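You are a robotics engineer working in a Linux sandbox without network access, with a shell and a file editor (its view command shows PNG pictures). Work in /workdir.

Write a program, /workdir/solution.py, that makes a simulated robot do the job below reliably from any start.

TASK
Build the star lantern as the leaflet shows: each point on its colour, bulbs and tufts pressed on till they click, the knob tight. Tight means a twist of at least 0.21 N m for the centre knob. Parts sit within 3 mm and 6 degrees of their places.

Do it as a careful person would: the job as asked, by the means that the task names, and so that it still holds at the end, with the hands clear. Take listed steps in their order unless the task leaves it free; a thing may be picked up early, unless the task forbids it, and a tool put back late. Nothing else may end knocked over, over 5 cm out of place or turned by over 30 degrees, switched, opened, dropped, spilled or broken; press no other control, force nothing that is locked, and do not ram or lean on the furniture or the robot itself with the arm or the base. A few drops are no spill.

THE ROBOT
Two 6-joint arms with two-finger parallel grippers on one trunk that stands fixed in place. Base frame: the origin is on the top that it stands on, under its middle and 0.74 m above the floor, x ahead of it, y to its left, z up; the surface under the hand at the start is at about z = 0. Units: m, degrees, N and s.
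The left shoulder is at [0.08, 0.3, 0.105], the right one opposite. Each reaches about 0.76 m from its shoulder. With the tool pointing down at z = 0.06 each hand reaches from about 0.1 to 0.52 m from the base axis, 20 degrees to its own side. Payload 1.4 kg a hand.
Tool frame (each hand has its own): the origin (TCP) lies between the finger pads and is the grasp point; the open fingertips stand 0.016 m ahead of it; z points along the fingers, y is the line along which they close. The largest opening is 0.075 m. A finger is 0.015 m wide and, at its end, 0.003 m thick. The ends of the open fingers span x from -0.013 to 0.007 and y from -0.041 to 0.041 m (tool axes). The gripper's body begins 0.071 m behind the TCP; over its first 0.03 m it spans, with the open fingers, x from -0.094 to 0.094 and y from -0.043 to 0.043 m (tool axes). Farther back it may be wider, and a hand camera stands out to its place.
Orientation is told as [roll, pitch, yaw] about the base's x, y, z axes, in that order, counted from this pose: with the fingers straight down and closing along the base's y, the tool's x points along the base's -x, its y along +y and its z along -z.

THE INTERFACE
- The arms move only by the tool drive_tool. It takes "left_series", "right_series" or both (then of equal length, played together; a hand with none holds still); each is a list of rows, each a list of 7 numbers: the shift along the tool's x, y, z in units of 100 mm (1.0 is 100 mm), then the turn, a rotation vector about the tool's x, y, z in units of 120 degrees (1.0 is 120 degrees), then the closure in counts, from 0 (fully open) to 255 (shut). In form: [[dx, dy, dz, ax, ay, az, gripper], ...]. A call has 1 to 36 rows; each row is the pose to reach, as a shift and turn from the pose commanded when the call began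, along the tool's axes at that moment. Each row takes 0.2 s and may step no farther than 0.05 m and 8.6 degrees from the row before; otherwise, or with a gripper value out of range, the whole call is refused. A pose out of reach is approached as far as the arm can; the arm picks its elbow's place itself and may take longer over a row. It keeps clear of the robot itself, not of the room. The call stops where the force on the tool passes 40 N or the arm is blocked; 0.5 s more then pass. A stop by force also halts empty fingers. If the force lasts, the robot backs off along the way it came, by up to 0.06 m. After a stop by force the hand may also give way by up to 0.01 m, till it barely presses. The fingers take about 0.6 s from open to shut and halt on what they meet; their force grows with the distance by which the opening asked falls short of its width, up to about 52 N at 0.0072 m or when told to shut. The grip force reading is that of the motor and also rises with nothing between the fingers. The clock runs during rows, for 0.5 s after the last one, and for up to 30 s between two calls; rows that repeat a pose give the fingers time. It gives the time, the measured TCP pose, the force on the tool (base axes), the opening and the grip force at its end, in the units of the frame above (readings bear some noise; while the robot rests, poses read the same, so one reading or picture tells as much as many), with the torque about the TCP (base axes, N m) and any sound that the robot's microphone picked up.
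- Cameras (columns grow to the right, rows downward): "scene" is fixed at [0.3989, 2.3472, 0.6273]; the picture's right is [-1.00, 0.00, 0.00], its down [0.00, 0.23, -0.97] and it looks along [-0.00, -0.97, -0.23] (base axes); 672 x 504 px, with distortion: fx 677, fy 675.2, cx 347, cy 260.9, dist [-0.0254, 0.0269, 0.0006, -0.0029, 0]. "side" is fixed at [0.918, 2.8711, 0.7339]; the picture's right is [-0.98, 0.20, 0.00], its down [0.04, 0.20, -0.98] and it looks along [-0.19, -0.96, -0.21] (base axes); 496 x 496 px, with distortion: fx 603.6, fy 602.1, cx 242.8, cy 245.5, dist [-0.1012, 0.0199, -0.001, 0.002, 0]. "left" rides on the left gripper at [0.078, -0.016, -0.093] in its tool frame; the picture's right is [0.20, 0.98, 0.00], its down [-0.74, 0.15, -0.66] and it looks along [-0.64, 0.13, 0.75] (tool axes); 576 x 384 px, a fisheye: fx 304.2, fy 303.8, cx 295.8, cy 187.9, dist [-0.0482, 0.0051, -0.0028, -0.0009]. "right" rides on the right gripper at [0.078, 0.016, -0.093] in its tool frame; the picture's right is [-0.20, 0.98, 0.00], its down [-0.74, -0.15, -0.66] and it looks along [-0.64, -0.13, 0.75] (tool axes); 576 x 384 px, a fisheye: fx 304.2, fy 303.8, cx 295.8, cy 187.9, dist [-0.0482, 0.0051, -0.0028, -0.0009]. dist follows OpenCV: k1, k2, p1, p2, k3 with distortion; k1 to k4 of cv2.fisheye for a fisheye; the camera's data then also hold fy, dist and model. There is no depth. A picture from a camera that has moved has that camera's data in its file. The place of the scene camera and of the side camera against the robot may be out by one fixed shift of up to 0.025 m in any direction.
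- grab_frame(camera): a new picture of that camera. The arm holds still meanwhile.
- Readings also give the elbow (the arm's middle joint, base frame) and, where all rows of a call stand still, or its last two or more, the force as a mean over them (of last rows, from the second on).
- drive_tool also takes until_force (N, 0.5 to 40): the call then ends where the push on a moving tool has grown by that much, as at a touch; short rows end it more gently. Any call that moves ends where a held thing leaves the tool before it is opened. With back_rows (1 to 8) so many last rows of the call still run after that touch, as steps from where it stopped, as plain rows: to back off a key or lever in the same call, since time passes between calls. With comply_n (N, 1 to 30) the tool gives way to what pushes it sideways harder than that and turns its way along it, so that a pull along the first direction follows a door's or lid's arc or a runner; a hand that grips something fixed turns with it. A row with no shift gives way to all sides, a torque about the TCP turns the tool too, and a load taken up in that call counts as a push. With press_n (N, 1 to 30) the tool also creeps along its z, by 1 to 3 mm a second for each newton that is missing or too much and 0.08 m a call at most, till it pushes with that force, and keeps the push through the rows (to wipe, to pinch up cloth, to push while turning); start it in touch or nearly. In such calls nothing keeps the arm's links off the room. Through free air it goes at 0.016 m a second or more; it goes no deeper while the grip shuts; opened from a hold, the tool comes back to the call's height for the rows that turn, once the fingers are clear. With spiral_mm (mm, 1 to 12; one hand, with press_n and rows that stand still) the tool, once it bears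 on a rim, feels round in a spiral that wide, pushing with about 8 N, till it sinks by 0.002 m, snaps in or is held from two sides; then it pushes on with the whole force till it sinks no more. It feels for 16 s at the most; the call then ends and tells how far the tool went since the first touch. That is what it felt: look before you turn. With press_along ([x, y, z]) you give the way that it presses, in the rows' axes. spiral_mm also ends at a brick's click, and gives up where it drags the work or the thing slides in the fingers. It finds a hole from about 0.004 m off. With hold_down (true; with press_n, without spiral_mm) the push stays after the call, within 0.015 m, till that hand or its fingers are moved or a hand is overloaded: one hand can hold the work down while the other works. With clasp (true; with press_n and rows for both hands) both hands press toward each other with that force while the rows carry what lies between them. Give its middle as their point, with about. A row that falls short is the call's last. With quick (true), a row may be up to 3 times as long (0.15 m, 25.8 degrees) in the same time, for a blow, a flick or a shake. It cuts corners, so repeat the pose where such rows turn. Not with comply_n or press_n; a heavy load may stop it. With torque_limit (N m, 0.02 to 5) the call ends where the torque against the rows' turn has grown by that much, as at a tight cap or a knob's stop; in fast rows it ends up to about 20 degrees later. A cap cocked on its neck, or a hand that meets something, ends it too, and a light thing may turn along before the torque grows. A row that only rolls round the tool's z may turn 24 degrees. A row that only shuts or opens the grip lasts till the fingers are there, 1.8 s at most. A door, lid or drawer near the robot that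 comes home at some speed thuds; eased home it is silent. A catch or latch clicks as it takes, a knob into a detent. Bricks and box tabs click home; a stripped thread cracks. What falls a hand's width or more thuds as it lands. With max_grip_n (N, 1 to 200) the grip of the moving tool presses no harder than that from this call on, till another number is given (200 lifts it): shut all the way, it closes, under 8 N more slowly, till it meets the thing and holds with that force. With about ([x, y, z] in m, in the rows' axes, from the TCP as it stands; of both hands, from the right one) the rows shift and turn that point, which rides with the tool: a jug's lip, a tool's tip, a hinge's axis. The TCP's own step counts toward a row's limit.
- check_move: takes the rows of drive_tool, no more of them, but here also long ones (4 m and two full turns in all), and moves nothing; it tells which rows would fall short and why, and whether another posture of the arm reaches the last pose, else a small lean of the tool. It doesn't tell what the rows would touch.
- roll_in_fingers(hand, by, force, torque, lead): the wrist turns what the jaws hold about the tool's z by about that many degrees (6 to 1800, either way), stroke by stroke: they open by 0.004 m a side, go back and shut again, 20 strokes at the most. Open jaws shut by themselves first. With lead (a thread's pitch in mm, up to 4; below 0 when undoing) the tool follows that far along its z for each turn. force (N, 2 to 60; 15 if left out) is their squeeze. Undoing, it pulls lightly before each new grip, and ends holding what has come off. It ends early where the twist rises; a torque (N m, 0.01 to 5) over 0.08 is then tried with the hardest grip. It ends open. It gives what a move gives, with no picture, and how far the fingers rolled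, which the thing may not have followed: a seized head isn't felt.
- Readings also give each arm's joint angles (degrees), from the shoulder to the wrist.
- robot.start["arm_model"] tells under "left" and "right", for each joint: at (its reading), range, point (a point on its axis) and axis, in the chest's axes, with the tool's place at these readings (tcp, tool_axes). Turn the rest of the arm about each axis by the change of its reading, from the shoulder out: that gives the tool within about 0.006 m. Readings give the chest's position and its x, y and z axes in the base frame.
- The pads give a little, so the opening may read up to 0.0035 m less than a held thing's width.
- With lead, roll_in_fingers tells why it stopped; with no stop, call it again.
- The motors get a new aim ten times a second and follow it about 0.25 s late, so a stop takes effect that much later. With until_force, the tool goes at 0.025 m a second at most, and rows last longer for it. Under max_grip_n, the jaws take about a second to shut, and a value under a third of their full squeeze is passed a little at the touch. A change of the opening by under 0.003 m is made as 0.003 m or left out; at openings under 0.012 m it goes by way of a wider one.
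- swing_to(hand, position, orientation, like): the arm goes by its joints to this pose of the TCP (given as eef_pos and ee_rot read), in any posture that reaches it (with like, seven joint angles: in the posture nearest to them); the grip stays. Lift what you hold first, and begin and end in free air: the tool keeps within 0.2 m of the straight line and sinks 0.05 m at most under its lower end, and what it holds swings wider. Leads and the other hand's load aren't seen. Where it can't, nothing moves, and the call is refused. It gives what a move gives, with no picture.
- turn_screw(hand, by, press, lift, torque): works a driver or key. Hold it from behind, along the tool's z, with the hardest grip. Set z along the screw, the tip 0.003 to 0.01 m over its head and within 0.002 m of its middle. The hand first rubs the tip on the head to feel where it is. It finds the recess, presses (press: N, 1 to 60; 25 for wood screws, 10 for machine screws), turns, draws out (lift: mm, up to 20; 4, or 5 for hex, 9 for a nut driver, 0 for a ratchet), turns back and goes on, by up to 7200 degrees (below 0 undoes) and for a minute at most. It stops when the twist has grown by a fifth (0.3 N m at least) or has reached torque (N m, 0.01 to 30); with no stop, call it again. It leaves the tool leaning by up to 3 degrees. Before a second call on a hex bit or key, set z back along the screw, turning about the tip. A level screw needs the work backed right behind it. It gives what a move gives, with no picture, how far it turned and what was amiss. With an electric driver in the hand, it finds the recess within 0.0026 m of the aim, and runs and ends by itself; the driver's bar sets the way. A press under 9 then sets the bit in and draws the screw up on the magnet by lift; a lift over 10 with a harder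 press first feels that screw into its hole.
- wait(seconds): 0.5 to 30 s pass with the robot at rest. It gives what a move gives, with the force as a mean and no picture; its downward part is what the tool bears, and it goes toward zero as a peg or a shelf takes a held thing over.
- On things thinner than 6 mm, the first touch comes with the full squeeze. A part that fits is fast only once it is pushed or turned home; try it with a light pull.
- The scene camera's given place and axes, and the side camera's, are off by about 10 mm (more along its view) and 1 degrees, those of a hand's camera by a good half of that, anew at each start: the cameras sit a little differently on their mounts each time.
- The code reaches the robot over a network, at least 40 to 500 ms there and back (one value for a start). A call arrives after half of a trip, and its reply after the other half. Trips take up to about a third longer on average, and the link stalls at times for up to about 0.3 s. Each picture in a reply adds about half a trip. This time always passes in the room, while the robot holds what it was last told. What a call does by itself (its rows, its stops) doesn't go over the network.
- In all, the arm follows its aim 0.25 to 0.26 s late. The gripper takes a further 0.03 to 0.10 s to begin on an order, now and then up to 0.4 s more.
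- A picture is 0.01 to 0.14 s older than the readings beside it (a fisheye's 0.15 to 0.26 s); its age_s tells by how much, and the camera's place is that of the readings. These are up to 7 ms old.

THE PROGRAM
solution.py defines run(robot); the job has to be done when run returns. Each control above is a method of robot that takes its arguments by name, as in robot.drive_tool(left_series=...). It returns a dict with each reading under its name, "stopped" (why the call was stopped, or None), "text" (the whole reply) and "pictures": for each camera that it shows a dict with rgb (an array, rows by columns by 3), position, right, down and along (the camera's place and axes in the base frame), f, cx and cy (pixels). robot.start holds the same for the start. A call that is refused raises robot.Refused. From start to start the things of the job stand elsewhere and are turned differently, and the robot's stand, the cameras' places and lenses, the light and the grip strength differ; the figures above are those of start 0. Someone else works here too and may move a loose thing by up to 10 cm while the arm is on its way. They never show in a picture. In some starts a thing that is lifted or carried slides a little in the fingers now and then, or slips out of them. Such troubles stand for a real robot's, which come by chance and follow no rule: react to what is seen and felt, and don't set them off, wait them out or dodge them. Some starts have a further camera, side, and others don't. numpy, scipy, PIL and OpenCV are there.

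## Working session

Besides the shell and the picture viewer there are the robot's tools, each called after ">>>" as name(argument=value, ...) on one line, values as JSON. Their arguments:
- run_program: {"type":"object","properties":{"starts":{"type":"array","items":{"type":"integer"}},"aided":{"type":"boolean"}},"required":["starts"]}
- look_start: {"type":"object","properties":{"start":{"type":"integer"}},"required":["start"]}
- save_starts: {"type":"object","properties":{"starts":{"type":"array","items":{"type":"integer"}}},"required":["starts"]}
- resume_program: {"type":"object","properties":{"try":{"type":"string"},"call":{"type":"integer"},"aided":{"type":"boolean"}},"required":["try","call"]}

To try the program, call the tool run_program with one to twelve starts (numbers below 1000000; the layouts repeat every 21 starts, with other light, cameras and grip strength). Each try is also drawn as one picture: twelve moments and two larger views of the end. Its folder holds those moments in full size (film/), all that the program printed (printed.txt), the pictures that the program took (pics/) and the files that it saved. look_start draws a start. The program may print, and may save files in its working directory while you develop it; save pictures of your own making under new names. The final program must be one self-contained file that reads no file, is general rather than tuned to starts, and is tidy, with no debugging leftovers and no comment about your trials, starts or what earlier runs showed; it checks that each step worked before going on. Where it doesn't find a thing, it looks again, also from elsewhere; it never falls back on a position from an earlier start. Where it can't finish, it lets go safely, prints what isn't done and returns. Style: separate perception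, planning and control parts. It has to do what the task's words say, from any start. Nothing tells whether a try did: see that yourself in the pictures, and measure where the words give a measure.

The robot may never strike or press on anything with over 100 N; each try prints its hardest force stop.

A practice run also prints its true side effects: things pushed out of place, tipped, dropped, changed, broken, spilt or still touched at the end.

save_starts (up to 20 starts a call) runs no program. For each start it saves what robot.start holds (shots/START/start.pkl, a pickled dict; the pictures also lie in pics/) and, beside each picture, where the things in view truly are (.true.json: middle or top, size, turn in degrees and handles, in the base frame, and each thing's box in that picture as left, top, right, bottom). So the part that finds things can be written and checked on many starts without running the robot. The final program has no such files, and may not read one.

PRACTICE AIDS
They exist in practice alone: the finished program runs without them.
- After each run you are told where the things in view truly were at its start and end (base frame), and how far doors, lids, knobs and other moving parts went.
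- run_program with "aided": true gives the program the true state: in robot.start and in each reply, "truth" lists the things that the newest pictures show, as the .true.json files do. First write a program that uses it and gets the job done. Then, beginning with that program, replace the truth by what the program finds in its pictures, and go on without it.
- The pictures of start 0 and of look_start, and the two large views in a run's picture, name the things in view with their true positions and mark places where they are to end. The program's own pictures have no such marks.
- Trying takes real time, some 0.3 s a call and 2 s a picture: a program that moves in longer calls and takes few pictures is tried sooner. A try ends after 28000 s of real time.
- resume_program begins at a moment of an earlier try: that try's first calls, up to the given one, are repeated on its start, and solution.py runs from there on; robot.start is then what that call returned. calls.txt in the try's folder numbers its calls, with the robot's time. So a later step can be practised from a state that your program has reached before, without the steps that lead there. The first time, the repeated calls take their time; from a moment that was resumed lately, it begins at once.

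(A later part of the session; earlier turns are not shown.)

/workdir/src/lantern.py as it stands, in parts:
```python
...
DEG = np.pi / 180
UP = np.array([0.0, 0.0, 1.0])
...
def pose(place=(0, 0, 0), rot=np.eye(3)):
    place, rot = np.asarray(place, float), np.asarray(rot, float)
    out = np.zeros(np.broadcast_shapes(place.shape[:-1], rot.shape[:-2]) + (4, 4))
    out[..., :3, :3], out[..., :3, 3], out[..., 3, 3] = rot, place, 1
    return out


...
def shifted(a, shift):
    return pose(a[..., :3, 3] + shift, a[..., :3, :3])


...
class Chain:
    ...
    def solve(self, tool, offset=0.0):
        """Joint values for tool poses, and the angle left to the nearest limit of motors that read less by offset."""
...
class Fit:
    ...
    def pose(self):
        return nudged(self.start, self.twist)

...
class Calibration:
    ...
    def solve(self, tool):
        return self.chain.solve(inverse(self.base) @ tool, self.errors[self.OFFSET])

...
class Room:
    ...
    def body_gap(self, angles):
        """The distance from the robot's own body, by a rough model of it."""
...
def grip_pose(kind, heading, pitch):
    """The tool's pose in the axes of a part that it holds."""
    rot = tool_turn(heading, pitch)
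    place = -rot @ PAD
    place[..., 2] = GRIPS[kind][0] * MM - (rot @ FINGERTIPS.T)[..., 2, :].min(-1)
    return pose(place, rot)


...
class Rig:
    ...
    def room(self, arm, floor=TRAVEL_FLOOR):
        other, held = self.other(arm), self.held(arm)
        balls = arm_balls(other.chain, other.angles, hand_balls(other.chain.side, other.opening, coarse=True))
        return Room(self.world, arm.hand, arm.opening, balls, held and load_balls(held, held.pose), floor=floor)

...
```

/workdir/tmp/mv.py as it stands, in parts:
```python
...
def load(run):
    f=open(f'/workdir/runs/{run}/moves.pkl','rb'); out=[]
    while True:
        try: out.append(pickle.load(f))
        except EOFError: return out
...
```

```bash
cd /workdir && cat parts/10_geometry.py parts/20_shapes.py parts/30_vision.py; cat src/devkit.py
```

```text
import itertools
from contextlib import suppress
from functools import cached_property

import cv2
import numpy as np
from scipy.sparse.csgraph import dijkstra
from scipy.spatial import ConvexHull
from scipy.spatial.transform import Rotation

# =============================================================================
# Geometry and kinematics (metres, radians; poses are 4 x 4 matrices)
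# =============================================================================

MM = 1e-3
DEG = np.pi / 180
UP = np.array([0.0, 0.0, 1.0])


def unit(v):
    return v / (np.linalg.norm(v, axis=-1, keepdims=True) + 1e-12)


def wrap(angle):
    return (angle + np.pi) % (2 * np.pi) - np.pi


def turn(axis, angle):
    """Rotation matrices about the x (0), y (1) or z (2) axis."""
    angle = np.asarray(angle, float)
    i, j = (axis + 1) % 3, (axis + 2) % 3
    rot = np.zeros(angle.shape + (3, 3))
    rot[..., axis, axis] = 1
    rot[..., i, i] = rot[..., j, j] = np.cos(angle)
    rot[..., j, i] = np.sin(angle)
    rot[..., i, j] = -np.sin(angle)
    return rot


def pose(place=(0, 0, 0), rot=np.eye(3)):
    place, rot = np.asarray(place, float), np.asarray(rot, float)
    out = np.zeros(np.broadcast_shapes(place.shape[:-1], rot.shape[:-2]) + (4, 4))
    out[..., :3, :3], out[..., :3, 3], out[..., 3, 3] = rot, place, 1
    return out


def flat_pose(x, y, yaw=0.0, z=0.0):
    return pose(np.stack(np.broadcast_arrays(x, y, z), -1), turn(2, yaw))


def inverse(a):
    rot = np.swapaxes(a[..., :3, :3], -1, -2)
    return pose(-(rot @ a[..., :3, 3:])[..., 0], rot)


def apply(a, points):
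    """Points (n x 3) carried by one pose or by a stack of poses."""
    return points @ np.swapaxes(a[..., :3, :3], -1, -2) + a[..., None, :3, 3]


def shifted(a, shift):
    return pose(a[..., :3, 3] + shift, a[..., :3, :3])


def nudged(a, twist):
    """A pose shifted and turned about its own origin, along its parent's axes."""
    return pose(a[:3, 3] + twist[:3], Rotation.from_rotvec(twist[3:]).as_matrix() @ a[:3, :3])


def difference(a, b):
    """The twist that nudges pose b into pose a."""
    return np.r_[a[:3, 3] - b[:3, 3], Rotation.from_matrix(a[:3, :3] @ b[:3, :3].T).as_rotvec()]


def yaw_of(a):
    return np.arctan2(a[..., 1, 0], a[..., 0, 0])


def bearing(v):
    return np.arctan2(v[..., 1], v[..., 0])


def lean_of(a):
    return np.arccos(np.clip(a[2, 2], -1, 1))


DOWN = np.diag([-1.0, 1.0, -1.0])


def tool_turn(heading, pitch, roll=0.0):
    """Tool axes for fingers that lean from straight down by pitch toward heading."""
    return turn(2, heading) @ turn(1, -np.asarray(pitch)) @ turn(2, roll) @ DOWN


class Chain:
    """Kinematics of one arm. Joint values count in the sense of the link axes."""

    LIFT, UPPER, FORE = np.array([0.02, 0, 0]), np.array([0, 0, 0.264]), np.array([-0.06, 0, 0.245])
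    WRIST, TOOL = np.array([0, 0, 0.074]), np.array([0.044, 0, 0.1663])
    AXES = (2, 1, 1, 1, 0, 2)

    def __init__(self, side):
        self.side = side
        self.base = np.array([0.06, 0.3 * side, 0.105])
        self.sense = np.array([-side, 1, 1, 1, -side, -side])
        ends = np.array([[-148, -88, 2, -88, -88, -118], [173, 118, 175, 88, 88, 118]]) * DEG * self.sense
        self.low, self.high = ends.min(0), ends.max(0)

    def links(self, q):
        """Places of shoulder, elbow, two wrist joints and tool; axes of the six links."""
        rots = list(itertools.accumulate((turn(a, q[..., i]) for i, a in enumerate(self.AXES)), np.matmul))
        steps = [rots[0] @ self.LIFT, rots[1] @ self.UPPER, rots[2] @ self.FORE, rots[3] @ self.WRIST, rots[5] @ self.TOOL]
        return self.base + np.cumsum(steps, axis=0), rots

    def tool(self, q):
        places, rots = self.links(q)
        return pose(places[-1], rots[-1])

    def jacobian(self, q, point=None):
        """Twist of a point that rides with the tool, per unit of each joint."""
        places, rots = self.links(q)
        axes = np.array([rot[:, a] for rot, a in zip(rots, self.AXES)])
        pivots = np.vstack([self.base, places[:4], places[3]])
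        return np.vstack([np.cross(axes, (places[4] if point is None else point) - pivots).T, axes.T])

    def solve(self, tool, offset=0.0):
        """Joint values for tool poses, and the angle left to the nearest limit of motors that read less by offset."""
        rot = tool[..., :3, :3]
        wrist = tool[..., :3, 3] - rot @ self.TOOL - self.base
        q1 = bearing(wrist)
        rest = turn(2, -q1) @ rot
        total = np.arctan2(rest[..., 0, 2], rest[..., 2, 2]) % (2 * np.pi)
        r = np.hypot(wrist[..., 0], wrist[..., 1]) - self.LIFT[0] - self.WRIST[2] * np.sin(total)
        z = wrist[..., 2] - self.WRIST[2] * np.cos(total)
        a, b = self.UPPER[2], np.linalg.norm(self.FORE)
        bend = np.arccos(np.clip((r * r + z * z - a * a - b * b) / (2 * a * b), -1, 1))
        q2 = np.arctan2(r, z) - np.arctan2(b * np.sin(bend), a + b * np.cos(bend))
        q3 = bend + np.arctan2(-self.FORE[0], self.FORE[2])
        q5 = -np.arcsin(np.clip(rest[..., 1, 2], -1, 1))
        q = np.stack([q1, q2, q3, wrap(total - q2 - q3), q5, np.arctan2(rest[..., 1, 0], rest[..., 1, 1])], -1)
        return q, np.minimum(np.minimum(q - offset - self.low, self.high - q + offset).min(-1) - DEG, bend / 3 - DEG)


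CHAINS = {"left": Chain(1), "right": Chain(-1)}


# =============================================================================
# Models of the parts and of the hand
# =============================================================================

COLOURS = ("wood", "white", "red", "yellow", "green", "blue", "dark")
ARM_COLOURS = ("red", "white", "blue", "green", "yellow")


def circle(radius, z=0.0, count=24, centre=(0, 0)):
    a = np.arange(count) * 2 * np.pi / count
    return np.c_[centre[0] + radius * np.cos(a), centre[1] + radius * np.sin(a), np.full(count, z)]


def lathe(profile, centre=(0, 0), count=24):
    """Points of a turned body; profile and centre are given in millimetres."""
    return np.vstack([circle(r, z, count, centre) for r, z in profile]) * MM


def level(outline, z):
    return np.c_[outline, np.full(len(outline), z)] * MM


def prism(outline, low, high):
    return np.vstack([level(outline, low), level(outline, high)])


def along(corners, spacing, closed=True):
    """Evenly spaced points on a polyline, and its direction at each."""
    corners = np.vstack([corners, corners[:1]]) if closed else np.asarray(corners)
    steps = np.diff(corners, axis=0)
    ends = np.r_[0, np.cumsum(np.linalg.norm(steps, axis=1))]
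    count = max(int(ends[-1] / spacing), 1)
    at = (np.arange(count) + 0.5) * ends[-1] / count
    i = np.searchsorted(ends, at) - 1
    return corners[i] + unit(steps[i]) * (at - ends[i])[:, None], unit(steps[i])


def half_spaces(cloud):
    """The faces of a convex cloud as rows (normal, offset), negative inside."""
    return np.unique(ConvexHull(cloud).equations.round(6), axis=0)


def outline(cloud, eye):
    """The corners of a convex cloud's silhouette, anticlockwise as the eye sees it."""
    rays = cloud - eye
    ahead = unit(rays.mean(0))
    across = unit(np.cross(ahead, np.roll(ahead, 1) * [1, -1, 1] + 0.01))
    flat = rays @ np.c_[across, np.cross(across, ahead)] / (rays @ ahead)[:, None]
    return cloud[cv2.convexHull((flat * 1000).astype(np.float32), returnPoints=False)[:, 0]]


def footprint(cloud, spacing):
    """Points round a convex cloud's outline on the table."""
    return along(outline(cloud * [1, 1, 0], UP), spacing)[0]


class Shape:
    """What a thing looks like and what room it takes, in its own axes.

    crispness is the share of its edges that a picture has to bear out.
    """

    def __init__(self, spacing, round_about_z=False, crispness=0.55):
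        self.spacing, self.round, self.crispness = spacing * MM, round_about_z, crispness
        self.bodies, self.faces, self.rounds, self.lines, self.spots, self.halo = [], [], [], [], [], []

    def solid(self, cloud):
        self.bodies.append(cloud)
        self.faces.append(half_spaces(cloud))

    def turned(self, profile, colour, centre=(0, 0), rims=()):
        """Adds a convex turned body that is seen by its silhouette and its rims."""
        self.solid(lathe(profile, centre, 8))
        self.rounds.append((lathe(profile, centre, 32), colour))
        for rim in rims:
            self.line(lathe([rim], centre, 32), spacing=3 * MM)

    def line(self, corners, colour=None, closed=True, spacing=None):
        """Adds an edge; with a colour, that colour lies on its left."""
        self.lines.append((*along(corners, spacing or self.spacing, closed), colour))

    def paint(self, points, colour):
        self.spots.append((np.asarray(points), colour))

    def surround(self, points):
        """Adds places that show bare wood while the thing stands by itself."""
        self.halo.append((points, "wood"))

    @cached_property
    def corners(self):
        return np.vstack(self.bodies)

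    @cached_property
    def radius(self):
        return np.hypot(*self.corners.T[:2]).max()

    @cached_property
    def extent(self):
        return np.linalg.norm(self.corners, axis=1).max()

    @cached_property
    def height(self):
        return self.corners[:, 2].max()

    def edges(self, eye):
        """Points, directions and inner colours of all edges, as seen from eye."""
        found = self.lines + [(*along(outline(cloud, eye), min(self.spacing, 3 * MM)), c) for cloud, c in self.rounds]
        inner = [np.full(len(p), COLOURS.index(c) if c else -1) for p, _, c in found]
        return np.vstack([f[0] for f in found]), np.vstack([f[1] for f in found]), np.concatenate(inner)


def spun(points, angle):
    return np.asarray(points, float) @ turn(2, angle)[:2, :2].T


SOCKET_AT, STUD_AT = 66.0, 135.0
PLATE = [(137.2, 0), (57.4, 34.6), (26.4, 12.1), (26.4, -12.1), (57.4, -34.6)]


def frame_shape():
    """The star frame: origin under its post, x toward the red plate."""
    shape = Shape(6, crispness=0.62)
    for k, colour in enumerate(ARM_COLOURS):
        a = k * 72 * DEG
        plate, ray = spun(PLATE, a), spun([(60, -43.6), (157.1, 0), (60, 43.6), (0, 0)], a)
        shape.solid(prism(ray, 0, 6))
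        shape.solid(prism(plate, 6, 12))
        shape.line(level(plate, 12), colour)
        shape.line(level(plate, 6))
        shape.line(level(ray[:3], 6), "white", closed=False)
        shape.line(level(ray[:3], 0), closed=False)
        shape.paint(level(spun([(38, 0), (55, 22), (55, -22), (80, 15), (80, -15), (95, 0), (115, 0)], a), 12), colour)
        socket, stud = spun((SOCKET_AT, 0), a), spun((STUD_AT, 0), a + 36 * DEG)
        shape.turned([(8.8, 12), (8.8, 24)], None, socket, rims=[(5.25, 24)])
        shape.turned([(9, 0), (9, 11.5)], None, stud)
        shape.turned([(2.5, 11.5), (2.5, 22)], None, stud)
        spoke = spun([(80, -5), (124, -5), (124, 5), (80, 5)], a + 36 * DEG)
        shape.line(level(spoke[:2], 5), "white", closed=False)
        shape.line(level(spoke[2:], 5), "white", closed=False)
        shape.paint(level(spun([(70, 0), (90, 0), (110, 0)], a + 36 * DEG), 5), "white")
        shape.surround(level(spun([(112, -22), (112, 22)], a + 36 * DEG), 0))
    shape.turned([(14, 6), (14, 20)], None)
    shape.turned([(3.75, 20), (3.75, 78)], None)
    return shape


def around(angle, radius, height):
    """A place on the frame, facing outward."""
    return pose(rot=turn(2, angle * DEG)) @ pose(np.array([radius, 0, height]) * MM)


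SEATS = {"bulb": [around(72 * k, SOCKET_AT, 14) for k in range(5)],
         "tuft": [around(72 * k + 36, STUD_AT, 11.5) for k in range(5)],
         "rosette": [around(0, 0, 53.8)], "knob": [around(0, 0, 70.8)],
         **{f"{colour} point": [around(72 * k, SOCKET_AT, 6)] for k, colour in enumerate(ARM_COLOURS)}}
POINT = [(80.8, 0), (-10.0, 39.1), (-44.0, 14.5), (-44.0, -14.5), (-10.0, -39.1)]
POINT_TOP = 47.8


def point_shape(colour):
    """A star point: origin under its grip, x toward its tip."""
    shape = Shape(4, crispness=0.68)
    shape.solid(prism(POINT, 0, POINT_TOP))
    shape.rounds.append((prism(POINT, 0, POINT_TOP), colour))
    shape.line(level(POINT, POINT_TOP))
    shape.turned([(7.85, POINT_TOP), (7.85, 58.6), (5.2, 63.4)], None)
    shape.paint(along(level(np.array(POINT) * 0.75, POINT_TOP), 12 * MM)[0], colour)
    shape.paint(along(level(POINT, POINT_TOP * 0.25), 20 * MM)[0], colour)
    shape.surround(along(level(np.array(POINT) * 1.45, 0), 25 * MM)[0])
    return shape


def bulb_shape():
    """A bulb: origin at the end of its stem."""
    shape = Shape(2, True)
    shape.turned([(8.9, 10), (9, 27.4), (7.2, 30.6), (3.5, 32.6)], "white")
    shape.solid(lathe([(5, 0), (5, 10)], count=8))
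    shape.paint(lathe([(9, 18), (9, 25), (5, 31.5)], count=6), "white")
    shape.surround(lathe([(21, 16)], count=12))
    return shape


def tuft_shape():
    shape = Shape(2.5, True)
    shape.turned([(12.5, 0.85), (14, 18.7), (11.1, 25.8), (2, 29.8)], "yellow")
    shape.paint(lathe([(13, 6), (13.7, 14), (11.5, 24), (5, 27.7)], count=6), "yellow")
    shape.surround(lathe([(27, 8)], count=12))
    return shape


def knob_shape():
    shape = Shape(2.5, True)
    shape.turned([(14.9, 0), (14.9, 8)], "yellow")
    shape.turned([(14.9, 8), (14.9, 15), (7.9, 21.5)], "red")
    shape.paint(lathe([(12, 17.7), (5, 21.5)], count=8), "red")
    shape.paint(lathe([(14.9, 4)], count=8), "yellow")
    shape.surround(lathe([(27, 5)], count=12))
    return shape


def rosette_shape():
    shape = Shape(3, True)
    shape.solid(lathe([(44, 0), (44, 5.5)], count=12))
    shape.line(lathe([(26.8, 5.5)], count=48), "red")
    shape.turned([(13.85, 5.5), (13.85, 17)], "yellow", rims=[(4.35, 17)])
    shape.paint(lathe([(34, 5.5)], count=12), "white")
    shape.paint(lathe([(21, 5.5)], count=12), "red")
    shape.paint(lathe([(9, 17)], count=4), "yellow")
    shape.surround(lathe([(54, 0)], count=12))
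    return shape


def leaflet_shape():
    """The leaflet with the wall behind it: origin in the middle of its front edge, x toward the wall."""
    shape = Shape(8)
    shape.solid(np.array([(x, y, z) for x, z in ((0, 0), (96, 265), (193, 0)) for y in (-210, 210)]) * MM)
    shape.solid(np.array(list(itertools.product((205, 300), (-1500, 1500), (0, 900)))) * MM)
    shape.line(np.array([(96, 210, 265), (0, 210, 0), (0, -210, 0), (96, -210, 265)]) * MM, "white", closed=False)
    shape.paint(along(np.array([(40, 200, 110), (4, 200, 11), (4, -200, 11), (40, -200, 110)]) * MM, 20 * MM, False)[0], "white")
    shape.surround(along(level([(20, 230), (-18, 230), (-18, -230), (20, -230)], 0), 20 * MM, False)[0])
    return shape


def block_shape():
    shape = Shape(4)
    shape.solid(prism(list(itertools.product((-105, 105), (-17, 17))), 0, 16))
    return shape


# One finger as (x, distance outward from its pad, z) in the tool's axes.
FINGER = {"tip": (8.7, -0.35, 13.8), "nail": (6.6, 3.2, 13.0), "waist": (6.7, 7.55, -12.2), "heel": (6.7, 24.4, -52.4),
          "tip_back": (-7.0, -0.3, 13.5), "root_back": (-53.6, 2.4, -39.5), "root": (5.9, 3.1, -53.4)}
FINGER_SOLIDS = (
    [(8.7, -0.3, 13.8), (-7, -0.3, 13.5), (6.6, 3.2, 13), (-7, 3.2, 13), (7, 7.6, -12), (7.6, 1, -12), (-29.5, 1, -12), (-29.5, 6, -12)],
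    [(7, 7.6, -12), (7.6, 1, -12), (-29.5, 1, -12), (-29.5, 6, -12), (7, 25, -53), (6, 3, -53), (-66, 3, -53), (-66, 25, -53)],
    list(itertools.product((8, -92), (3, 25), (-53, -72))),
)
PALM = np.array(list(itertools.product((10, -94), (-45, 45), (-59, -100)))) * MM


def hand_shape(opening, camera_y=0.0):
    """The fingers at an opening, with the edges that the hand's own camera sees."""
    shape = Shape(3)
    for side in (-1, 1):
        def place(points):
            return (np.array(points) * MM + [0, opening / 2, 0]) * [1, side, 1]
        for cloud in FINGER_SOLIDS:
            shape.solid(place(cloud))
        gap = opening / 2 - side * camera_y
        inner = ["root_back", "tip_back"] if gap > 0.012 else ["root"] if gap < -0.006 else []
        corners = place([FINGER[name] for name in inner + ["tip", "nail", "waist", "heel"]])
        shape.line(corners[::-side], "dark", closed=False)
    shape.solid(PALM)
    return shape


# =============================================================================
# Perception: single pictures
# =============================================================================

WOOD = np.array([0.25, -0.39, 4.9])
# A colour is a product of ramps over (log red/green, log blue/green, log green, raw brightness):
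# their weights, the value where the ramp is 0 and the value where it is 1.
COLOUR_RULES = {
    "wood": [((1, 0, 0, 0), 0.14, 0.2), ((1, 0.6, 0, 0), 0.18, 0.1), ((0.9, 1, 0, 0), -0.32, -0.24), ((0, 0, 1, 0), 3.8, 4.2)],
    "white": [((1, 0, 0, 0), 0.2, 0.13), ((1, 0, 0, 0), -0.16, -0.08), ((0, 1, 0, 0), -0.58, -0.44),
              ((0, 1, 0, 0), 0.14, 0.06), ((0, 0, 1, 0), 4.2, 4.6)],
    "red": [((1, 0.6, 0, 0), 0.14, 0.3), ((1, 0, 0, 0), 0.1, 0.25)],
    "yellow": [((0.9, 1, 0, 0), -0.22, -0.37), ((1, 0, 0, 0), -0.1, 0)],
    "green": [((1, 0, 0, 0), -0.08, -0.22), ((0, 1, 0, 0), -0.08, -0.22)],
    "blue": [((0, 1, 0, 0), 0.03, 0.13), ((-0.3, 1, 0, 0), 0, 0.1), ((0, 0, 0, 1), 40, 60)],
    "dark": [((0, 0, 0, 1), 115, 45)],
}


class Picture:
    """One fisheye picture: its lens, its colours and the search for edges."""

    def __init__(self, data):
        self.focal = np.array([data["f"], data["fy"]])
        self.centre = np.array([data["cx"], data["cy"]])
        self.k = np.r_[data["dist"][::-1], 1]
        self.image = cv2.GaussianBlur(np.asarray(data["rgb"], np.float32), (0, 0), 0.7)
        self.size = np.array(self.image.shape[1::-1])

    def project(self, points):
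        """Pixels of points given in the camera's axes."""
        r = np.hypot(points[..., 0], points[..., 1]) + 1e-12
        angle = np.minimum(np.arctan2(r, points[..., 2]), 1.5)
        return points[..., :2] * (angle * np.polyval(self.k, angle ** 2) / r)[..., None] * self.focal + self.centre

    def inside(self, pixels, border=4):
        within = np.all((pixels > border) & (pixels < self.size - 1 - border), axis=-1)
        return within & (np.linalg.norm((pixels - self.centre) / self.focal, axis=-1) < 0.96)

    @staticmethod
    def sample(image, pixels):
        flat = pixels.reshape(-1, 2).astype(np.float32)
        grid = np.resize(flat, (len(flat) // 1024 + 1, 1024, 2))
        values = cv2.remap(image, grid, None, cv2.INTER_LINEAR, borderMode=cv2.BORDER_REPLICATE)
        return values.reshape(grid.shape[0] * 1024, -1)[:len(flat)].reshape(pixels.shape[:-1] + image.shape[2:])

    def tints(self):
        """Log colour ratios and brightness, balanced on the table's wood."""
        red, green, blue = cv2.split(np.log(self.image + 8))
        tints = cv2.merge([red - green, blue - green, green])
        some, wood = tints[::4, ::4].reshape(-1, 3), WOOD
        for _ in range(4):
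            near = some[(np.linalg.norm(some[:, :2] - wood[:2], axis=1) < 0.15) & (some[:, 2] > 4)]
            wood = np.median(near, axis=0) if len(near) > 300 else wood
        return tints + (WOOD - wood).astype(np.float32)

    @cached_property
    def colours(self):
        """For each name in COLOURS, how much every pixel has of it (0 to 1)."""
        tints = np.dstack([self.tints(), self.image.max(2)])
        return np.array([np.prod([np.clip((tints @ np.float32(w) - zero) / (full - zero), 0, 1)
                                  for w, zero, full in COLOUR_RULES[name]], axis=0) for name in COLOURS])

    def find_edges(self, pixels, normals, reach, inner=None):
        """Distance along each normal to the best edge within reach, and its strength (0 to 1).

        With inner colours the edge is where that colour ends, else where the picture changes.
        """
        offsets = np.arange(-reach - 3, reach + 3.01, 0.5)
        rays = pixels[:, None] + normals[:, None] * offsets[:, None]
        if inner is None:
            side = (normals[:, ::-1] * [-1, 1])[:, None]
            values = sum(self.sample(self.image, rays + s * side) for s in (-1, 0, 1)) / 3
            change = np.linalg.norm(values[:, 6:-4] - values[:, 4:-6], axis=2) / 30
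        else:
            values = np.zeros(rays.shape[:2])
            for c in np.unique(inner):
                values[inner == c] = self.sample(self.colours[c], rays[inner == c])
            change = sum(values[:, 5 - s:-5 - s] - np.roll(values, -s, axis=1)[:, 5:-5] for s in (1, 3, 5)) / 2.4
        offsets = offsets[6:-6]
        before, middle, after = change[:, :-2], change[:, 1:-1], change[:, 2:]
        peaks = middle * (middle >= before) * (middle > after)
        best = np.arange(len(pixels)), (peaks * np.exp(-(offsets / reach) ** 2)).argmax(1)
        bend = np.minimum(before[best] - 2 * middle[best] + after[best], -1e-6)
        return offsets[best[1]] + np.clip((before[best] - after[best]) / bend / 4, -0.5, 0.5), np.clip(peaks[best], 0, 1)


def image_edges(picture, points, directions):
    """Pixels and outward normals of edge points in camera axes, and the normals' pull on the points."""
    pixels = picture.project(points)
    slopes = np.stack([picture.project(points + step) - pixels for step in np.eye(3) * 1e-5], -1) * 1e5
    tangents = unit(np.einsum("nij,nj->ni", slopes, directions))
    normals = tangents[:, ::-1] * [-1, 1]
    return pixels, normals, np.einsum("ni,nij->nj", normals, slopes)


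def hidden(points, eye, faces):
    """Which points have one of these convex bodies between them and the eye."""
    out = np.zeros(len(points), bool)
    for body in faces:
        depth = -0.3 * MM - body[:, 3] - points @ body[:, :3].T
        rate = (eye - points) @ body[:, :3].T
        at = depth / np.where(np.abs(rate) < 1e-9, 1e-9, rate)
        out |= np.where(rate < 0, at, 0).max(1).clip(0) < np.where(rate >= 0, at, 1).min(1).clip(None, 1)
    return out
import sys,os,pickle,time,traceback; sys.path[:0]=['/workdir/tmp','/workdir/src']
from lantern import *
import lantern, lay
np.set_printoptions(precision=2,suppress=True,linewidth=190)
KIND={'star frame':'frame','lantern bulb':'bulb','tinsel tuft':'tuft','centre knob':'knob','centre rosette':'rosette'}
SHOW6=np.array([1000]*3+[1/DEG]*3)
def start_no(): return int(os.getcwd().split('start')[-1].split('_')[0])
def tpose(t):
    a=np.radians(t['yaw']); c=np.array(t['centre']); n=t['name']
    if n=='star frame': return flat_pose(c[0],c[1],a+np.pi/2)@pose([-.0065,0,0])
    P=flat_pose(c[0],c[1],a,max(t['foot_top_z'][0],0))
    return P@pose([-.0191,0,0]) if 'point' in n else P
def true_things(s):
    out=[]
    for t in lay.things(s%21):
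        n=t['name']
        if 'point' in n: c=n.split()[0]; th=Thing('point',point_shape(c),c)
        elif n in KIND: th=Thing(KIND[n],globals()[KIND[n]+'_shape']())
        else: continue
        th.true=tpose(t); out.append(th)
    return out
def true_world(s):
    T=true_things(s); W=World(T+[Thing('leaflet',leaflet_shape()),Thing('block',block_shape())])
    for t in T: W.put(t,t.true,np.array([1,1,.2,.002*1000,.002*1000,10*(not t.shape.round)])*MM)
    fr=[t for t in T if t.kind=='frame'][0]; W.put(W.things[-2],fr.true@pose([.19,0,0]),np.zeros(6))
    b=np.array([t.true[:3,3] for t in T if t.kind=='bulb']).reshape(-1,3)
    if len(b)>1: d=b[0]-b[1]; W.put(W.things[-1],flat_pose(*b.mean(0)[:2],bearing(d)),np.zeros(6))
    return W
VERB=[2]; RAW=[]; QUIET=[0]; CALLS=[0]
def _v(self):
    r=self.robot.grab_frame(camera=self.hand); d=r["pictures"][self.hand]; v=self.state(Picture(d))
    v.no=CALLS[0]; RAW.append((self.hand,d,v.motors,v.lag,v.opening)); v.raw=RAW[-1]; del RAW[:-3]; watch(r.get('truth')); return v
Arm.view=_v
TRUTH={}
def watch(truth):
    if isinstance(truth,dict): truth=truth.get('things',[])
    for t in truth or []:
        n=t['name']; c=np.array(t['centre']); old=TRUTH.setdefault(n,[])
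        if all(np.linalg.norm(c-o)>.008 for o in old):
            if old and (t['foot_top_z'][0]<.008 or t['tilt']>12) and (len(old)>=5 or n.split()[1] not in('bulb','tuft')): print('   TRUTH',n,t['centre'],t['yaw'],'tilt',t['tilt'],t['foot_top_z'])
            old.append(c)
def compare(W,s):
    T=true_things(s); fr=W.things[0]; A=[t for t in T if t.kind=='frame'][0].true@inverse(fr.pose); out=[]
    for t in W.things:
        if t.kind in('frame','block'): continue
        if t.pose is None: out.append(t.name+' MISSING'); continue
        if t.kind=='leaflet': rel=inverse(fr.pose)@t.pose; out.append(f'leaflet {rel[:2,3]} {yaw_of(rel)/DEG:.0f}'); continue
        e=min([np.linalg.norm((A@t.pose-u.true)[:2,3])*1000 for u in T if u.name==t.name]+[999]); out.append(f'{t.name[:4]} {e:.0f}')
    print('SURVEY',', '.join(out))
def log(*a,level=1):
    if level<=VERB[0]: print(' '*2*level+' '.join(f'{x:.2f}' if isinstance(x,float) and abs(x)>.1 else f'{x:.4f}' if isinstance(x,float) else str(x) for x in a),f'@{CALLS[0]}' if str(a[0])[:2] in('==','!!') else '')
def log_seat(arm,thing,seat,tag='seat'):
    p=arm.tool@thing.pose if thing.holder else thing.pose; R=turn(2,bearing(arm.tool[:3,1])-np.pi/2); d=difference(p,seat)
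    print(f'  {tag} {thing.kind}',both(R.T)@d*SHOW6*[1,1,1,1,1,not thing.shape.round])
class Counting:
    def __init__(s,robot): s._r=robot; s.start=robot.start; s.Refused=robot.Refused
    def __getattr__(s,k):
        f=getattr(s._r,k)
        def g(**kw):
            CALLS[0]+=1; r=f(**kw)
            for l in r['text'].splitlines():
                if l.startswith('heard'): print('   ',l,f'@{CALLS[0]}')
            return r
        return g
def checkpoint(B):
    rig=B.rig; rb=rig.robot; rig.robot=None
    rig.view=None
    for a in rig.arms.values(): a.robot=None
    for v in rig.samples.values(): v.picture.__dict__.pop('colours',None); v.picture.image=v.picture.image[:,:,:1].astype(np.uint8); v.raw=None
    pickle.dump((B,CALLS[0]),open(f'ck{CALLS[0]}.pkl','wb')); rig.robot=rb
    for a in rig.arms.values(): a.robot=rb
    print(f'checkpoint {CALLS[0]} left {len(B.steps)} cpu {time.process_time():.0f}')
def restore(robot,path):
    B,CALLS[0]=pickle.load(open(path,'rb')); B.rig.robot=rb=Counting(robot)
    for a in B.rig.arms.values(): a.robot=rb
    return B
def begin(robot):
    if robot.start['t']>0: return restore(robot,open('/workdir/tmp/resume.txt').read().strip())
    B=Builder(Rig(Counting(robot),World(kit()))); look_round(B.rig); compare(B.world,start_no()); checkpoint(B); return B
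def overlay(view,fit,text):
    im=cv2.resize(np.asarray(view.raw[1]['rgb'])[:,:,::-1],None,fx=3,fy=3,interpolation=cv2.INTER_CUBIC)
    px=getattr(fit,'pixels',view.picture.project(apply(fit.pose,fit.shape.corners)))
    for u in px: cv2.circle(im,(int((u[0]*3+1)*16),int((u[1]*3+1)*16)),20,(255,0,255),-1,cv2.LINE_AA,4)
    c=(px.min(0)+px.max(0))/2*3; h=max(np.ptp(px,axis=0).max()*3*.7,110); M=np.array([[-190/h,0,190+c[0]*190/h],[0,-190/h,190+c[1]*190/h]])
    im=cv2.warpAffine(cv2.GaussianBlur(im,(0,0),max(h/500,.3)),M,(380,380)); cv2.putText(im,text,(3,14),0,.45,(0,255,255),1); return im
SHOW=[lambda thing,fit: not fit.good]
def log_fit(world,view,thing,fit):
    if QUIET[0]: return
    if VERB[0]>=2 or not fit.good: print(f'   fit #{view.no} {thing.name} good{int(fit.good)} m{fit.match:.2f} t{fit.tint:.2f} n{fit.count}',fit.twist*SHOW6)
    n=f'{view.no:04d}_{thing.name.replace(" ","")}'
    if not fit.good: pickle.dump((world,view.raw,world.things.index(thing)),open(f'case_{n}.pkl','wb'))
    if SHOW[0](thing,fit): cv2.imwrite(f'fit_{n}.png',overlay(view,fit,f'{view.no} {thing.name} m{fit.match:.2f} t{fit.tint:.2f} n{fit.count}'))
_find=lantern.find
def _f(world,views,things,area=AREA):
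    QUIET[0]=1; miss=[t for t in things if t.pose is None]; r=_find(world,views,things,area); QUIET[0]=0
    if miss: print('   find',things[0].name,len(views),'views',[t.pose[:2,3] for t in miss if t.pose is not None] if area is not AREA else '',r)
    return r
def log_move(arm,before,at,sense,free):
    held=[t.kind for t in arm.world.things if t.holder==arm.hand]
    with open('moves.pkl','ab') as f: pickle.dump((CALLS[0],arm.hand,held,free,before,at,arm.angles,sense,arm.command,arm.motors,arm.drag.copy()),f)
lantern.log_move=log_move
lantern.find=_f; lantern.log=log; lantern.log_fit=log_fit; lantern.log_seat=log_seat; lantern.log_step=checkpoint
def whole(robot):
    B=begin(robot)
    try: B.build(); print('DONE')
    except (Trouble,robot.Refused) as e: print('GIVE UP',e,B.steps)
    B.let_go()
def main(robot,body):
    out=sys.stdout; sys.stdout=open('log.txt','w',buffering=1)
    try: body(robot)
    except Exception: traceback.print_exc(file=sys.stdout); print(traceback.format_exc()[-300:],file=out)
    sys.stdout=out
```

```bash
cd /workdir && cat tmp/sum.py; cat tmp/lg.sh; grep -n "" runs/030_start1/log.txt | grep -v "fit #\|trim\|slide?" | tail -75 | cut -c1-170
```

```text
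import sys,glob,re,os
for pat in sys.argv[1:]:
  for d in sorted(glob.glob(f'/workdir/runs/{pat}*')):
    if not os.path.exists(d+'/log.txt'): continue
    L=open(d+'/log.txt').read().splitlines(); print('#####',os.path.basename(d)); cur=''; out=[]
    bad={}
    for l in L:
        s=l.strip()
        if s.startswith('=='): cur=s
        elif s.startswith('dipped'): bad[cur]=bad.get(cur,0)+1
        if re.match(r'!!|TRUTH|SHORT|GIVE|DONE|SURVEY|Traceback|\w*Error|slide\? True|heard: (?!snap)|risen',s) or (s.startswith('STOP') and 'blocked' not in s): print('  ',s[:210], ('<'+cur[3:16]+'>') if s[:2] in('!!','sl','ST','he') else '')
    print('   retries:',[(k[3:14],k.split('@')[-1],v) for k,v in bad.items() if v>1],'bad fits',sum('good0' in l for l in L),'/',sum('fit #' in l for l in L),'forces',[int(L[i].split()[1]) for i in range(len(L)) if re.match(r'\s*pressed \d+ 1',L[i])],[l for l in L if l.startswith('checkpoint')][-1:])
#!/bin/bash
grep -v "fit #.*good1\|trim" /workdir/runs/$1/log.txt | cut -c1-150 | awk '/^ *miss/{printf "%s ",$2; next}{print}'
820:  held [ 0.81 -0.1   0.82 -0.75 -0.63 -0.17] 
826:  seat rosette [-0.48  2.21 25.69  0.25  0.59  0.  ]
832:  miss 3.47 
842:  miss 0.65 
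857:   TRUTH centre rosette [0.507, -0.054, 0.157] 160.0 tilt 13 [0.135, 0.179]
862:  miss 39.46 
881:  miss 39.36 
900:  miss 40.04 
915:  !! TROUBLE the hand does not line up @750
916:  SHORT [-0.45 -4.05  4.64  2.45 -0.76  0.9 ] 
922:  seat rosette [-2.37  0.46 26.65  0.08  0.45  0.  ]
928:  miss 2.16 
948:  miss 0.79 
961:  miss 0.42 
962:  dipped rosette [ 0.48 -0.28 24.23 -0.2   0.16  0.  ]
963:  seat rosette [0.82 0.35 0.34 0.33 2.55 0.  ]
970:  seat rosette [-0.1   0.75  0.56  0.33  2.5   0.  ]
971:  released True 
972:checkpoint 787 left 7 cpu 123
973:  == knob right cost 1.80 pitch 20 [0.08 0.15]  @787
977:  miss 2.14 
981:  miss 0.97 
983:  grip off [ 0.75  0.3  -0.52 -0.37 -0.33 -0.48] 
984:  opening 0.0285 55.20 
986:  held [-0.78 -0.08 -0.56 -0.28 -0.24 -0.36] 
993:  seat knob [-0.76  2.55 10.72  0.26  0.17 -0.  ]
999:  miss 3.72 
1006:  miss 0.69 
1017:  miss 0.75 
1018:  dipped knob [ 0.56  0.12  4.31 -0.63  0.01  0.  ]
1019:  seat knob [-1.23 -0.26  0.47 -0.61  0.81  0.  ]
1020:  risen 0.28 
1021:  seat knob [-1.22 -1.02 -0.02 -0.84  0.81 -0.  ]
1027:checkpoint 824 left 6 cpu 128
1028:  == tighten right [ 40. 105. 150.] @824
1029:  !! TROUBLE there is no free way for the arm @824
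1030:  == tighten right [ 40. 105. 150.] @826
1031:  !! TROUBLE there is no free way for the arm @826
1032:  == tighten right [ 40. 105. 150.] @828
1033:  !! TROUBLE there is no free way for the arm @828
1034:  == tighten right [ 40. 105. 150.] @830
1035:  !! TROUBLE there is no free way for the arm @830
1036:  == tighten right [ 40. 105. 150.] @832
1037:  !! TROUBLE there is no free way for the arm @832
1038:  == tighten right [ 40. 105. 150.] @834
1039:  !! TROUBLE there is no free way for the arm @834
1040:  == tighten right [ 40. 105. 150.] @836
1041:  !! TROUBLE there is no free way for the arm @836
1042:  == tighten right [ 40. 105. 150.] @838
1043:  !! TROUBLE there is no free way for the arm @838
1044:  == tighten right [ 40. 105. 150.] @840
1045:  !! TROUBLE there is no free way for the arm @840
1046:  == tighten right [ 40. 105. 150.] @842
1047:  !! TROUBLE there is no free way for the arm @842
1048:  == tighten right [ 40. 105. 150.] @844
1049:  !! TROUBLE there is no free way for the arm @844
1050:  == tighten right [ 40. 105. 150.] @846
1051:  !! TROUBLE there is no free way for the arm @846
1052:  == tighten right [ 40. 105. 150.] @848
1053:  !! TROUBLE there is no free way for the arm @848
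1054:  == tighten right [ 40. 105. 150.] @850
1055:  !! TROUBLE there is no free way for the arm @850
1056:  == tighten right [ 40. 105. 150.] @852
1057:  !! TROUBLE there is no free way for the arm @852
1058:  == tighten right [ 40. 105. 150.] @854
1059:  !! TROUBLE there is no free way for the arm @854
1060:  == tighten right [ 40. 105. 150.] @856
1061:  !! TROUBLE there is no free way for the arm @856
1062:  == tighten right [ 40. 105. 150.] @858
1063:  !! TROUBLE there is no free way for the arm @858
1064:  == tighten right [ 40. 105. 150.] @860
1065:  !! TROUBLE there is no free way for the arm @860
1066:  == tighten right [ 40. 105. 150.] @862
1067:  !! TROUBLE there is no free way for the arm @862
1068:GIVE UP the tightening fails again and again ['tightening', 'tuft', 'tuft', 'tuft', 'tuft', 'tuft']
```

```bash
cd /workdir && sed -n 812,915p runs/030_start1/log.txt | cut -c1-170; cat > tmp/t1.py <<'E'
import sys; sys.path[:0]=['/workdir/src','/workdir/tmp']
from devkit import *
B,c=pickle.load(open('/workdir/runs/030_start1/ck824.pkl','rb'))
rig=B.rig; arm=rig.arms['right']; knob=[p for p in B.frame.mounted if p.kind=='knob'][0]
print(arm.angles/DEG, knob.pose[:3,3], B.frame.pose[:3,3])
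tool=pose(knob.pose[:3,3]+UP*.025)@grip_pose('knob',105*DEG,40*DEG)
a,m=arm.calibration.solve(np.array([shifted(tool,UP*h) for h in (.04,.025,.012,0,-.01,-.02)]))
print(a/DEG,m/DEG,rig.room(arm).body_gap(a))
E
python tmp/t1.py
```

```text
   fit #679 rosette good1 m0.86 t0.98 n80 [-0.13  0.37 -1.67  0.04  0.11  0.02]
  grip off [ 0.41  0.71  1.07 -0.96 -0.06 -0.23] 
  opening 0.0269 36.50 
   fit #682 frame good1 m0.62 t0.85 n143 [ 0.44  0.23  0.14 -0.02  0.02 -0.  ]
   fit #682 yellow point good1 m0.91 t0.77 n117 [-0.65  0.55 -0.04 -0.03 -0.16  0.17]
   fit #682 red point good1 m0.90 t0.78 n167 [ 0.07  1.03 -0.14 -0.02 -0.07 -0.05]
   fit #682 white point good1 m1.00 t0.94 n74 [-0.2   0.2  -0.77  0.14  0.2  -0.04]
   fit #682 rosette good1 m0.83 t0.93 n81 [-0.31  0.44 -2.36  0.08  0.46 -0.5 ]
  held [ 0.81 -0.1   0.82 -0.75 -0.63 -0.17] 
   fit #684 frame good1 m0.69 t0.70 n108 [ 1.64  0.53  0.79 -0.02  0.48 -0.27]
   fit #684 red point good1 m0.74 t0.92 n138 [ 0.91  1.35 -1.41 -0.63 -0.54 -0.02]
   fit #684 blue point good1 m0.87 t0.88 n83 [-0.2   1.1  -1.36 -0.3  -0.    0.37]
   fit #684 green point good1 m0.90 t0.79 n136 [ 0.61  0.48 -0.84  0.3   0.45 -0.13]
   fit #684 rosette good1 m0.85 t0.91 n82 [-0.18  0.43 -2.35  0.    0.15 -0.3 ]
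  seat rosette [-0.48  2.21 25.69  0.25  0.59  0.  ]
   fit #686 frame good1 m0.82 t0.70 n83 [-1.11 -0.08 -0.05  0.01 -0.19  0.08]
   fit #686 red point good1 m0.74 t0.94 n148 [-0.64 -0.18  0.41 -0.07  0.02  0.32]
   fit #686 white point good1 m0.86 t0.95 n98 [-0.38  0.44 -1.51 -0.18  0.1   0.22]
   fit #686 green point good1 m0.85 t0.69 n144 [-0.38  0.08 -0.7  -0.01  0.13  0.21]
   fit #686 rosette good1 m0.85 t0.92 n81 [-0.11  0.39 -2.3   0.06  0.13 -0.34]
  miss 3.47 
    trim [-0.15  1.02  0.  ] [-0.03 -0.31  0.09 -0.69  0.87  0.01] 
    trim [0.48 0.09 0.  ] [-0.01  0.05 -0.89  0.82  0.13  0.02] 
    trim [0.3 0.  0. ] [-0.01  0.17 -1.89  1.35  0.02 -0.01] 
    trim [ 0.29 -0.1   0.  ] [-0.   -0.02 -1.2   1.1  -0.11 -0.04] 
   fit #691 frame good1 m0.65 t0.70 n86 [-0.48 -0.2  -0.2   0.03 -0.06  0.01]
   fit #691 red point good1 m0.81 t0.90 n147 [-0.41 -0.56  0.19  0.04 -0.21  0.08]
   fit #691 white point good1 m0.92 t0.88 n79 [-0.38 -0.33 -0.12 -0.09  0.12  0.34]
   fit #691 green point good1 m0.91 t0.80 n134 [-0.24 -0.59 -0.12  0.1   0.29  0.1 ]
   fit #691 rosette good1 m0.85 t0.90 n81 [-0.1   0.39 -2.29  0.02 -0.04 -0.2 ]
  miss 0.65 
    trim [0.09 0.14 0.  ] [-0.02  0.13 -1.85  1.56  0.03  0.01] 
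    trim [-0.18  0.08  0.  ] [-0.    0.17 -1.42 -0.02  0.07 -0.01] 
    trim [0.8 0.  0. ] [-0.01 -0.22 -0.81  1.15  0.02  0.01] 
    trim [0.2 0.  0. ] [ 0.01  0.26 -1.2   0.89  0.01 -0.  ] 
    trim [0.1 0.  0. ] [-0.   -0.38 -0.72  0.74  0.    0.  ] 
    trim [-0.16  0.    0.  ] [-0.01  0.61 -2.49  0.62  0.01 -0.  ] 
    trim [ 0.83 -0.08  0.  ] [ 0.01  0.22 -1.66  1.78  0.07 -0.  ] 
    trim [ 0.1  -0.13  0.  ] [-0.01  0.7  -2.54 -0.55 -0.1   0.01] 
    trim [2.21 0.   0.  ] [-0.02  0.99 -3.08 -1.11 -0.   -0.01] 
    trim [ 5.16 -0.09  0.  ] [ 0.01  1.35  0.5   0.57 -0.13  0.04] 
    trim [4.3  0.08 0.  ] [-0.   -0.55 -0.25 -0.51  0.18 -0.01] 
    trim [ 4.96 -0.1   0.  ] [-0.01  1.97 -3.72  0.51 -0.27 -0.04] 
    trim [6.6  0.14 0.  ] [-0.   -0.45 -0.71 -1.84  0.05  0.  ] 
    trim [8.84 0.09 0.  ] [-0.01  2.25 -4.75  2.67  0.03  0.01] 
   TRUTH centre rosette [0.507, -0.054, 0.157] 160.0 tilt 13 [0.135, 0.179]
   fit #706 white point good1 m0.76 t0.97 n157 [-0.33  1.38 -1.36  0.01  0.19 -0.03]
   fit #706 blue point good1 m0.79 t0.88 n113 [0.15 0.5  0.23 0.14 0.35 0.07]
   fit #706 frame good0 m0.15 t0.68 n46 [ 0.09  0.05  0.03 -0.01  0.01  0.  ]
   fit #706 rosette good1 m0.85 t0.89 n81 [-0.08  0.34 -2.11  0.01  0.17 -0.57]
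  miss 39.46 
    trim [8.7  0.11 0.  ] [ 0.    2.15 -1.71  1.97  0.33  0.04] 
    trim [ 7.61 -0.21  0.  ] [-0.01 -0.92  2.47 -1.03 -0.27 -0.01] 
    trim [7.36 0.   0.  ] [-0.01 -1.43  2.13 -2.56 -0.01  0.  ] 
    trim [8.77 0.   0.  ] [ 0.   -0.21 -0.01 -0.24  0.01 -0.01] 
    trim [9.02 0.   0.  ] [ 0.01 -0.01  0.01 -0.    0.05  0.01] 
    trim [9.01 0.   0.  ] [-0.01  0.31 -0.76  0.46  0.   -0.01] 
    trim [8.96 0.   0.  ] [-0.    0.2  -0.6   0.13  0.    0.  ] 
    trim [9.15 0.   0.  ] [ 0.    2.01 -2.47  2.17  0.   -0.01] 
    trim [8.27 0.   0.  ] [-0.    1.9  -0.76  1.96 -0.    0.01] 
    trim [6.71 0.   0.  ] [-0.01 -1.48  3.03 -1.62  0.   -0.01] 
    trim [6.75 0.   0.  ] [ 0.01 -0.81  1.12 -2.26  0.04  0.01] 
    trim [8.41 0.   0.  ] [-0.   -1.64  2.68 -1.86  0.01 -0.02] 
    trim [8.8 0.  0. ] [-0.01  1.02 -0.88  1.22 -0.    0.  ] 
    trim [8.07 0.   0.  ] [ 0.   -0.87  0.62 -0.87 -0.    0.01] 
   fit #721 frame good0 m0.39 t0.48 n85 [ 0.35  0.06 -0.03 -0.01  0.07 -0.01]
   fit #721 white point good1 m0.73 t0.90 n127 [-0.46  0.95 -1.14  0.02  0.28 -0.11]
   fit #721 blue point good1 m0.70 t0.89 n87 [ 0.46 -1.17  2.01  0.05  0.35  0.01]
   fit #721 rosette good1 m0.83 t0.89 n81 [-0.1   0.36 -2.17 -0.01  0.16 -0.62]
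  miss 39.36 
    trim [8.58 0.   0.  ] [-0.01 -0.33  0.11 -0.38 -0.02 -0.01] 
    trim [8.9 0.  0. ] [ 0.01  1.09 -2.45  1.29 -0.   -0.  ] 
    trim [8.96 0.   0.  ] [-0.   -0.08  0.18 -0.33  0.    0.  ] 
    trim [9.19 0.   0.  ] [-0.   -0.15  0.31 -0.19  0.   -0.  ] 
    trim [9.21 0.   0.  ] [-0.02 -1.14  3.23 -1.3   0.   -0.01] 
    trim [8.71 0.   0.  ] [ 0.01  1.63  0.78  1.84  0.   -0.  ] 
    trim [6.42 0.   0.  ] [ 0.01 -0.82  0.93 -0.95 -0.    0.01] 
    trim [6.84 0.   0.  ] [-0.    0.7   1.88  0.99  0.   -0.06] 
    trim [4.75 0.   0.  ] [ 0.   -0.32 -0.52 -0.59  0.    0.01] 
    trim [5.64 0.   0.  ] [-0.02  0.13 -0.71  0.26  0.   -0.01] 
    trim [5.8 0.  0. ] [ 0.01  0.38 -2.38 -0.22 -0.    0.01] 
    trim [7.39 0.   0.  ] [-0.   -0.13 -1.33 -0.51  0.   -0.01] 
    trim [8.65 0.   0.  ] [ 0.   -0.43 -0.14 -0.56 -0.    0.01] 
    trim [9.28 0.   0.  ] [-0.    0.01  1.    0.01  0.   -0.01] 
   fit #736 frame good0 m0.52 t0.47 n90 [ 0.17  0.18  0.11 -0.03  0.04 -0.02]
   fit #736 white point good0 m0.67 t0.84 n122 [-0.52  0.49 -0.64 -0.15  0.19 -0.17]
   fit #736 blue point good0 m0.68 t0.87 n84 [-0.36  1.03  1.2   0.84 -0.02  0.38]
   fit #736 rosette good1 m0.86 t0.89 n81 [-0.09  0.35 -2.09 -0.    0.01 -0.46]
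  miss 40.04 
    trim [8.71 0.   0.  ] [ 0.    0.27 -1.71  0.39 -0.    0.01] 
    trim [9.27 0.   0.  ] [ 0.    0.08 -0.27  0.1  -0.    0.03] 
    trim [9.32 0.   0.  ] [-0.01  0.3  -0.61  0.34  0.   -0.01] 
    trim [9.31 0.   0.  ] [ 0.01  0.24 -1.01  0.29 -0.    0.  ] 
    trim [9.57 0.   0.  ] [-0.02  0.02 -0.02 -0.1  -0.04 -0.  ] 
    trim [9.68 0.   0.  ] [0. 0. 0. 0. 0. 0.] 
    trim [9.68 0.   0.  ] [0. 0. 0. 0. 0. 0.] 
    trim [9.68 0.   0.  ] [-0.   -0.1   0.34 -0.21  0.   -0.  ] 
    trim [9.71 0.   0.  ] [ 0.02  1.65 -3.33  2.07  0.02  0.  ] 
    trim [9.4 0.  0. ] [-0.    1.63 -0.84  1.57  0.01 -0.  ] 
    trim [8.26 0.   0.  ] [ 0.   -3.87  9.61 -4.46  0.    0.02] 
    trim [7.48 0.   0.  ] [ 0.01  1.34 -1.57  1.72  0.02 -0.  ] 
    trim [6.66 0.   0.  ] [-0.01 -1.02  0.25 -1.16  0.01 -0.  ] 
    trim [7.68 0.   0.  ] [ 0.    0.64 -1.79 -0.24 -0.   -0.  ] 
  !! TROUBLE the hand does not line up @750
[29.09 41.94 44.56 77.49  7.66 22.3 ] [ 0.47 -0.07  0.08] [ 0.47 -0.07 -0.  ]
[[ 18.56  57.7   13.76 106.83 -40.01 -85.35]
 [ 18.57  53.31  25.6   99.38 -40.01 -85.34]
 [ 18.57  49.55  35.85  92.89 -40.01 -85.34]
 [ 18.57  47.71  42.04  88.54 -40.01 -85.34]
 [ 18.57  46.69  46.18  85.41 -40.01 -85.33]
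 [ 18.58  45.97  49.76  82.55 -40.01 -85.33]] [-17.87 -10.42  -3.93   0.42   3.55   6.41] [0.09 0.1  0.1  0.11 0.12 0.12]
```

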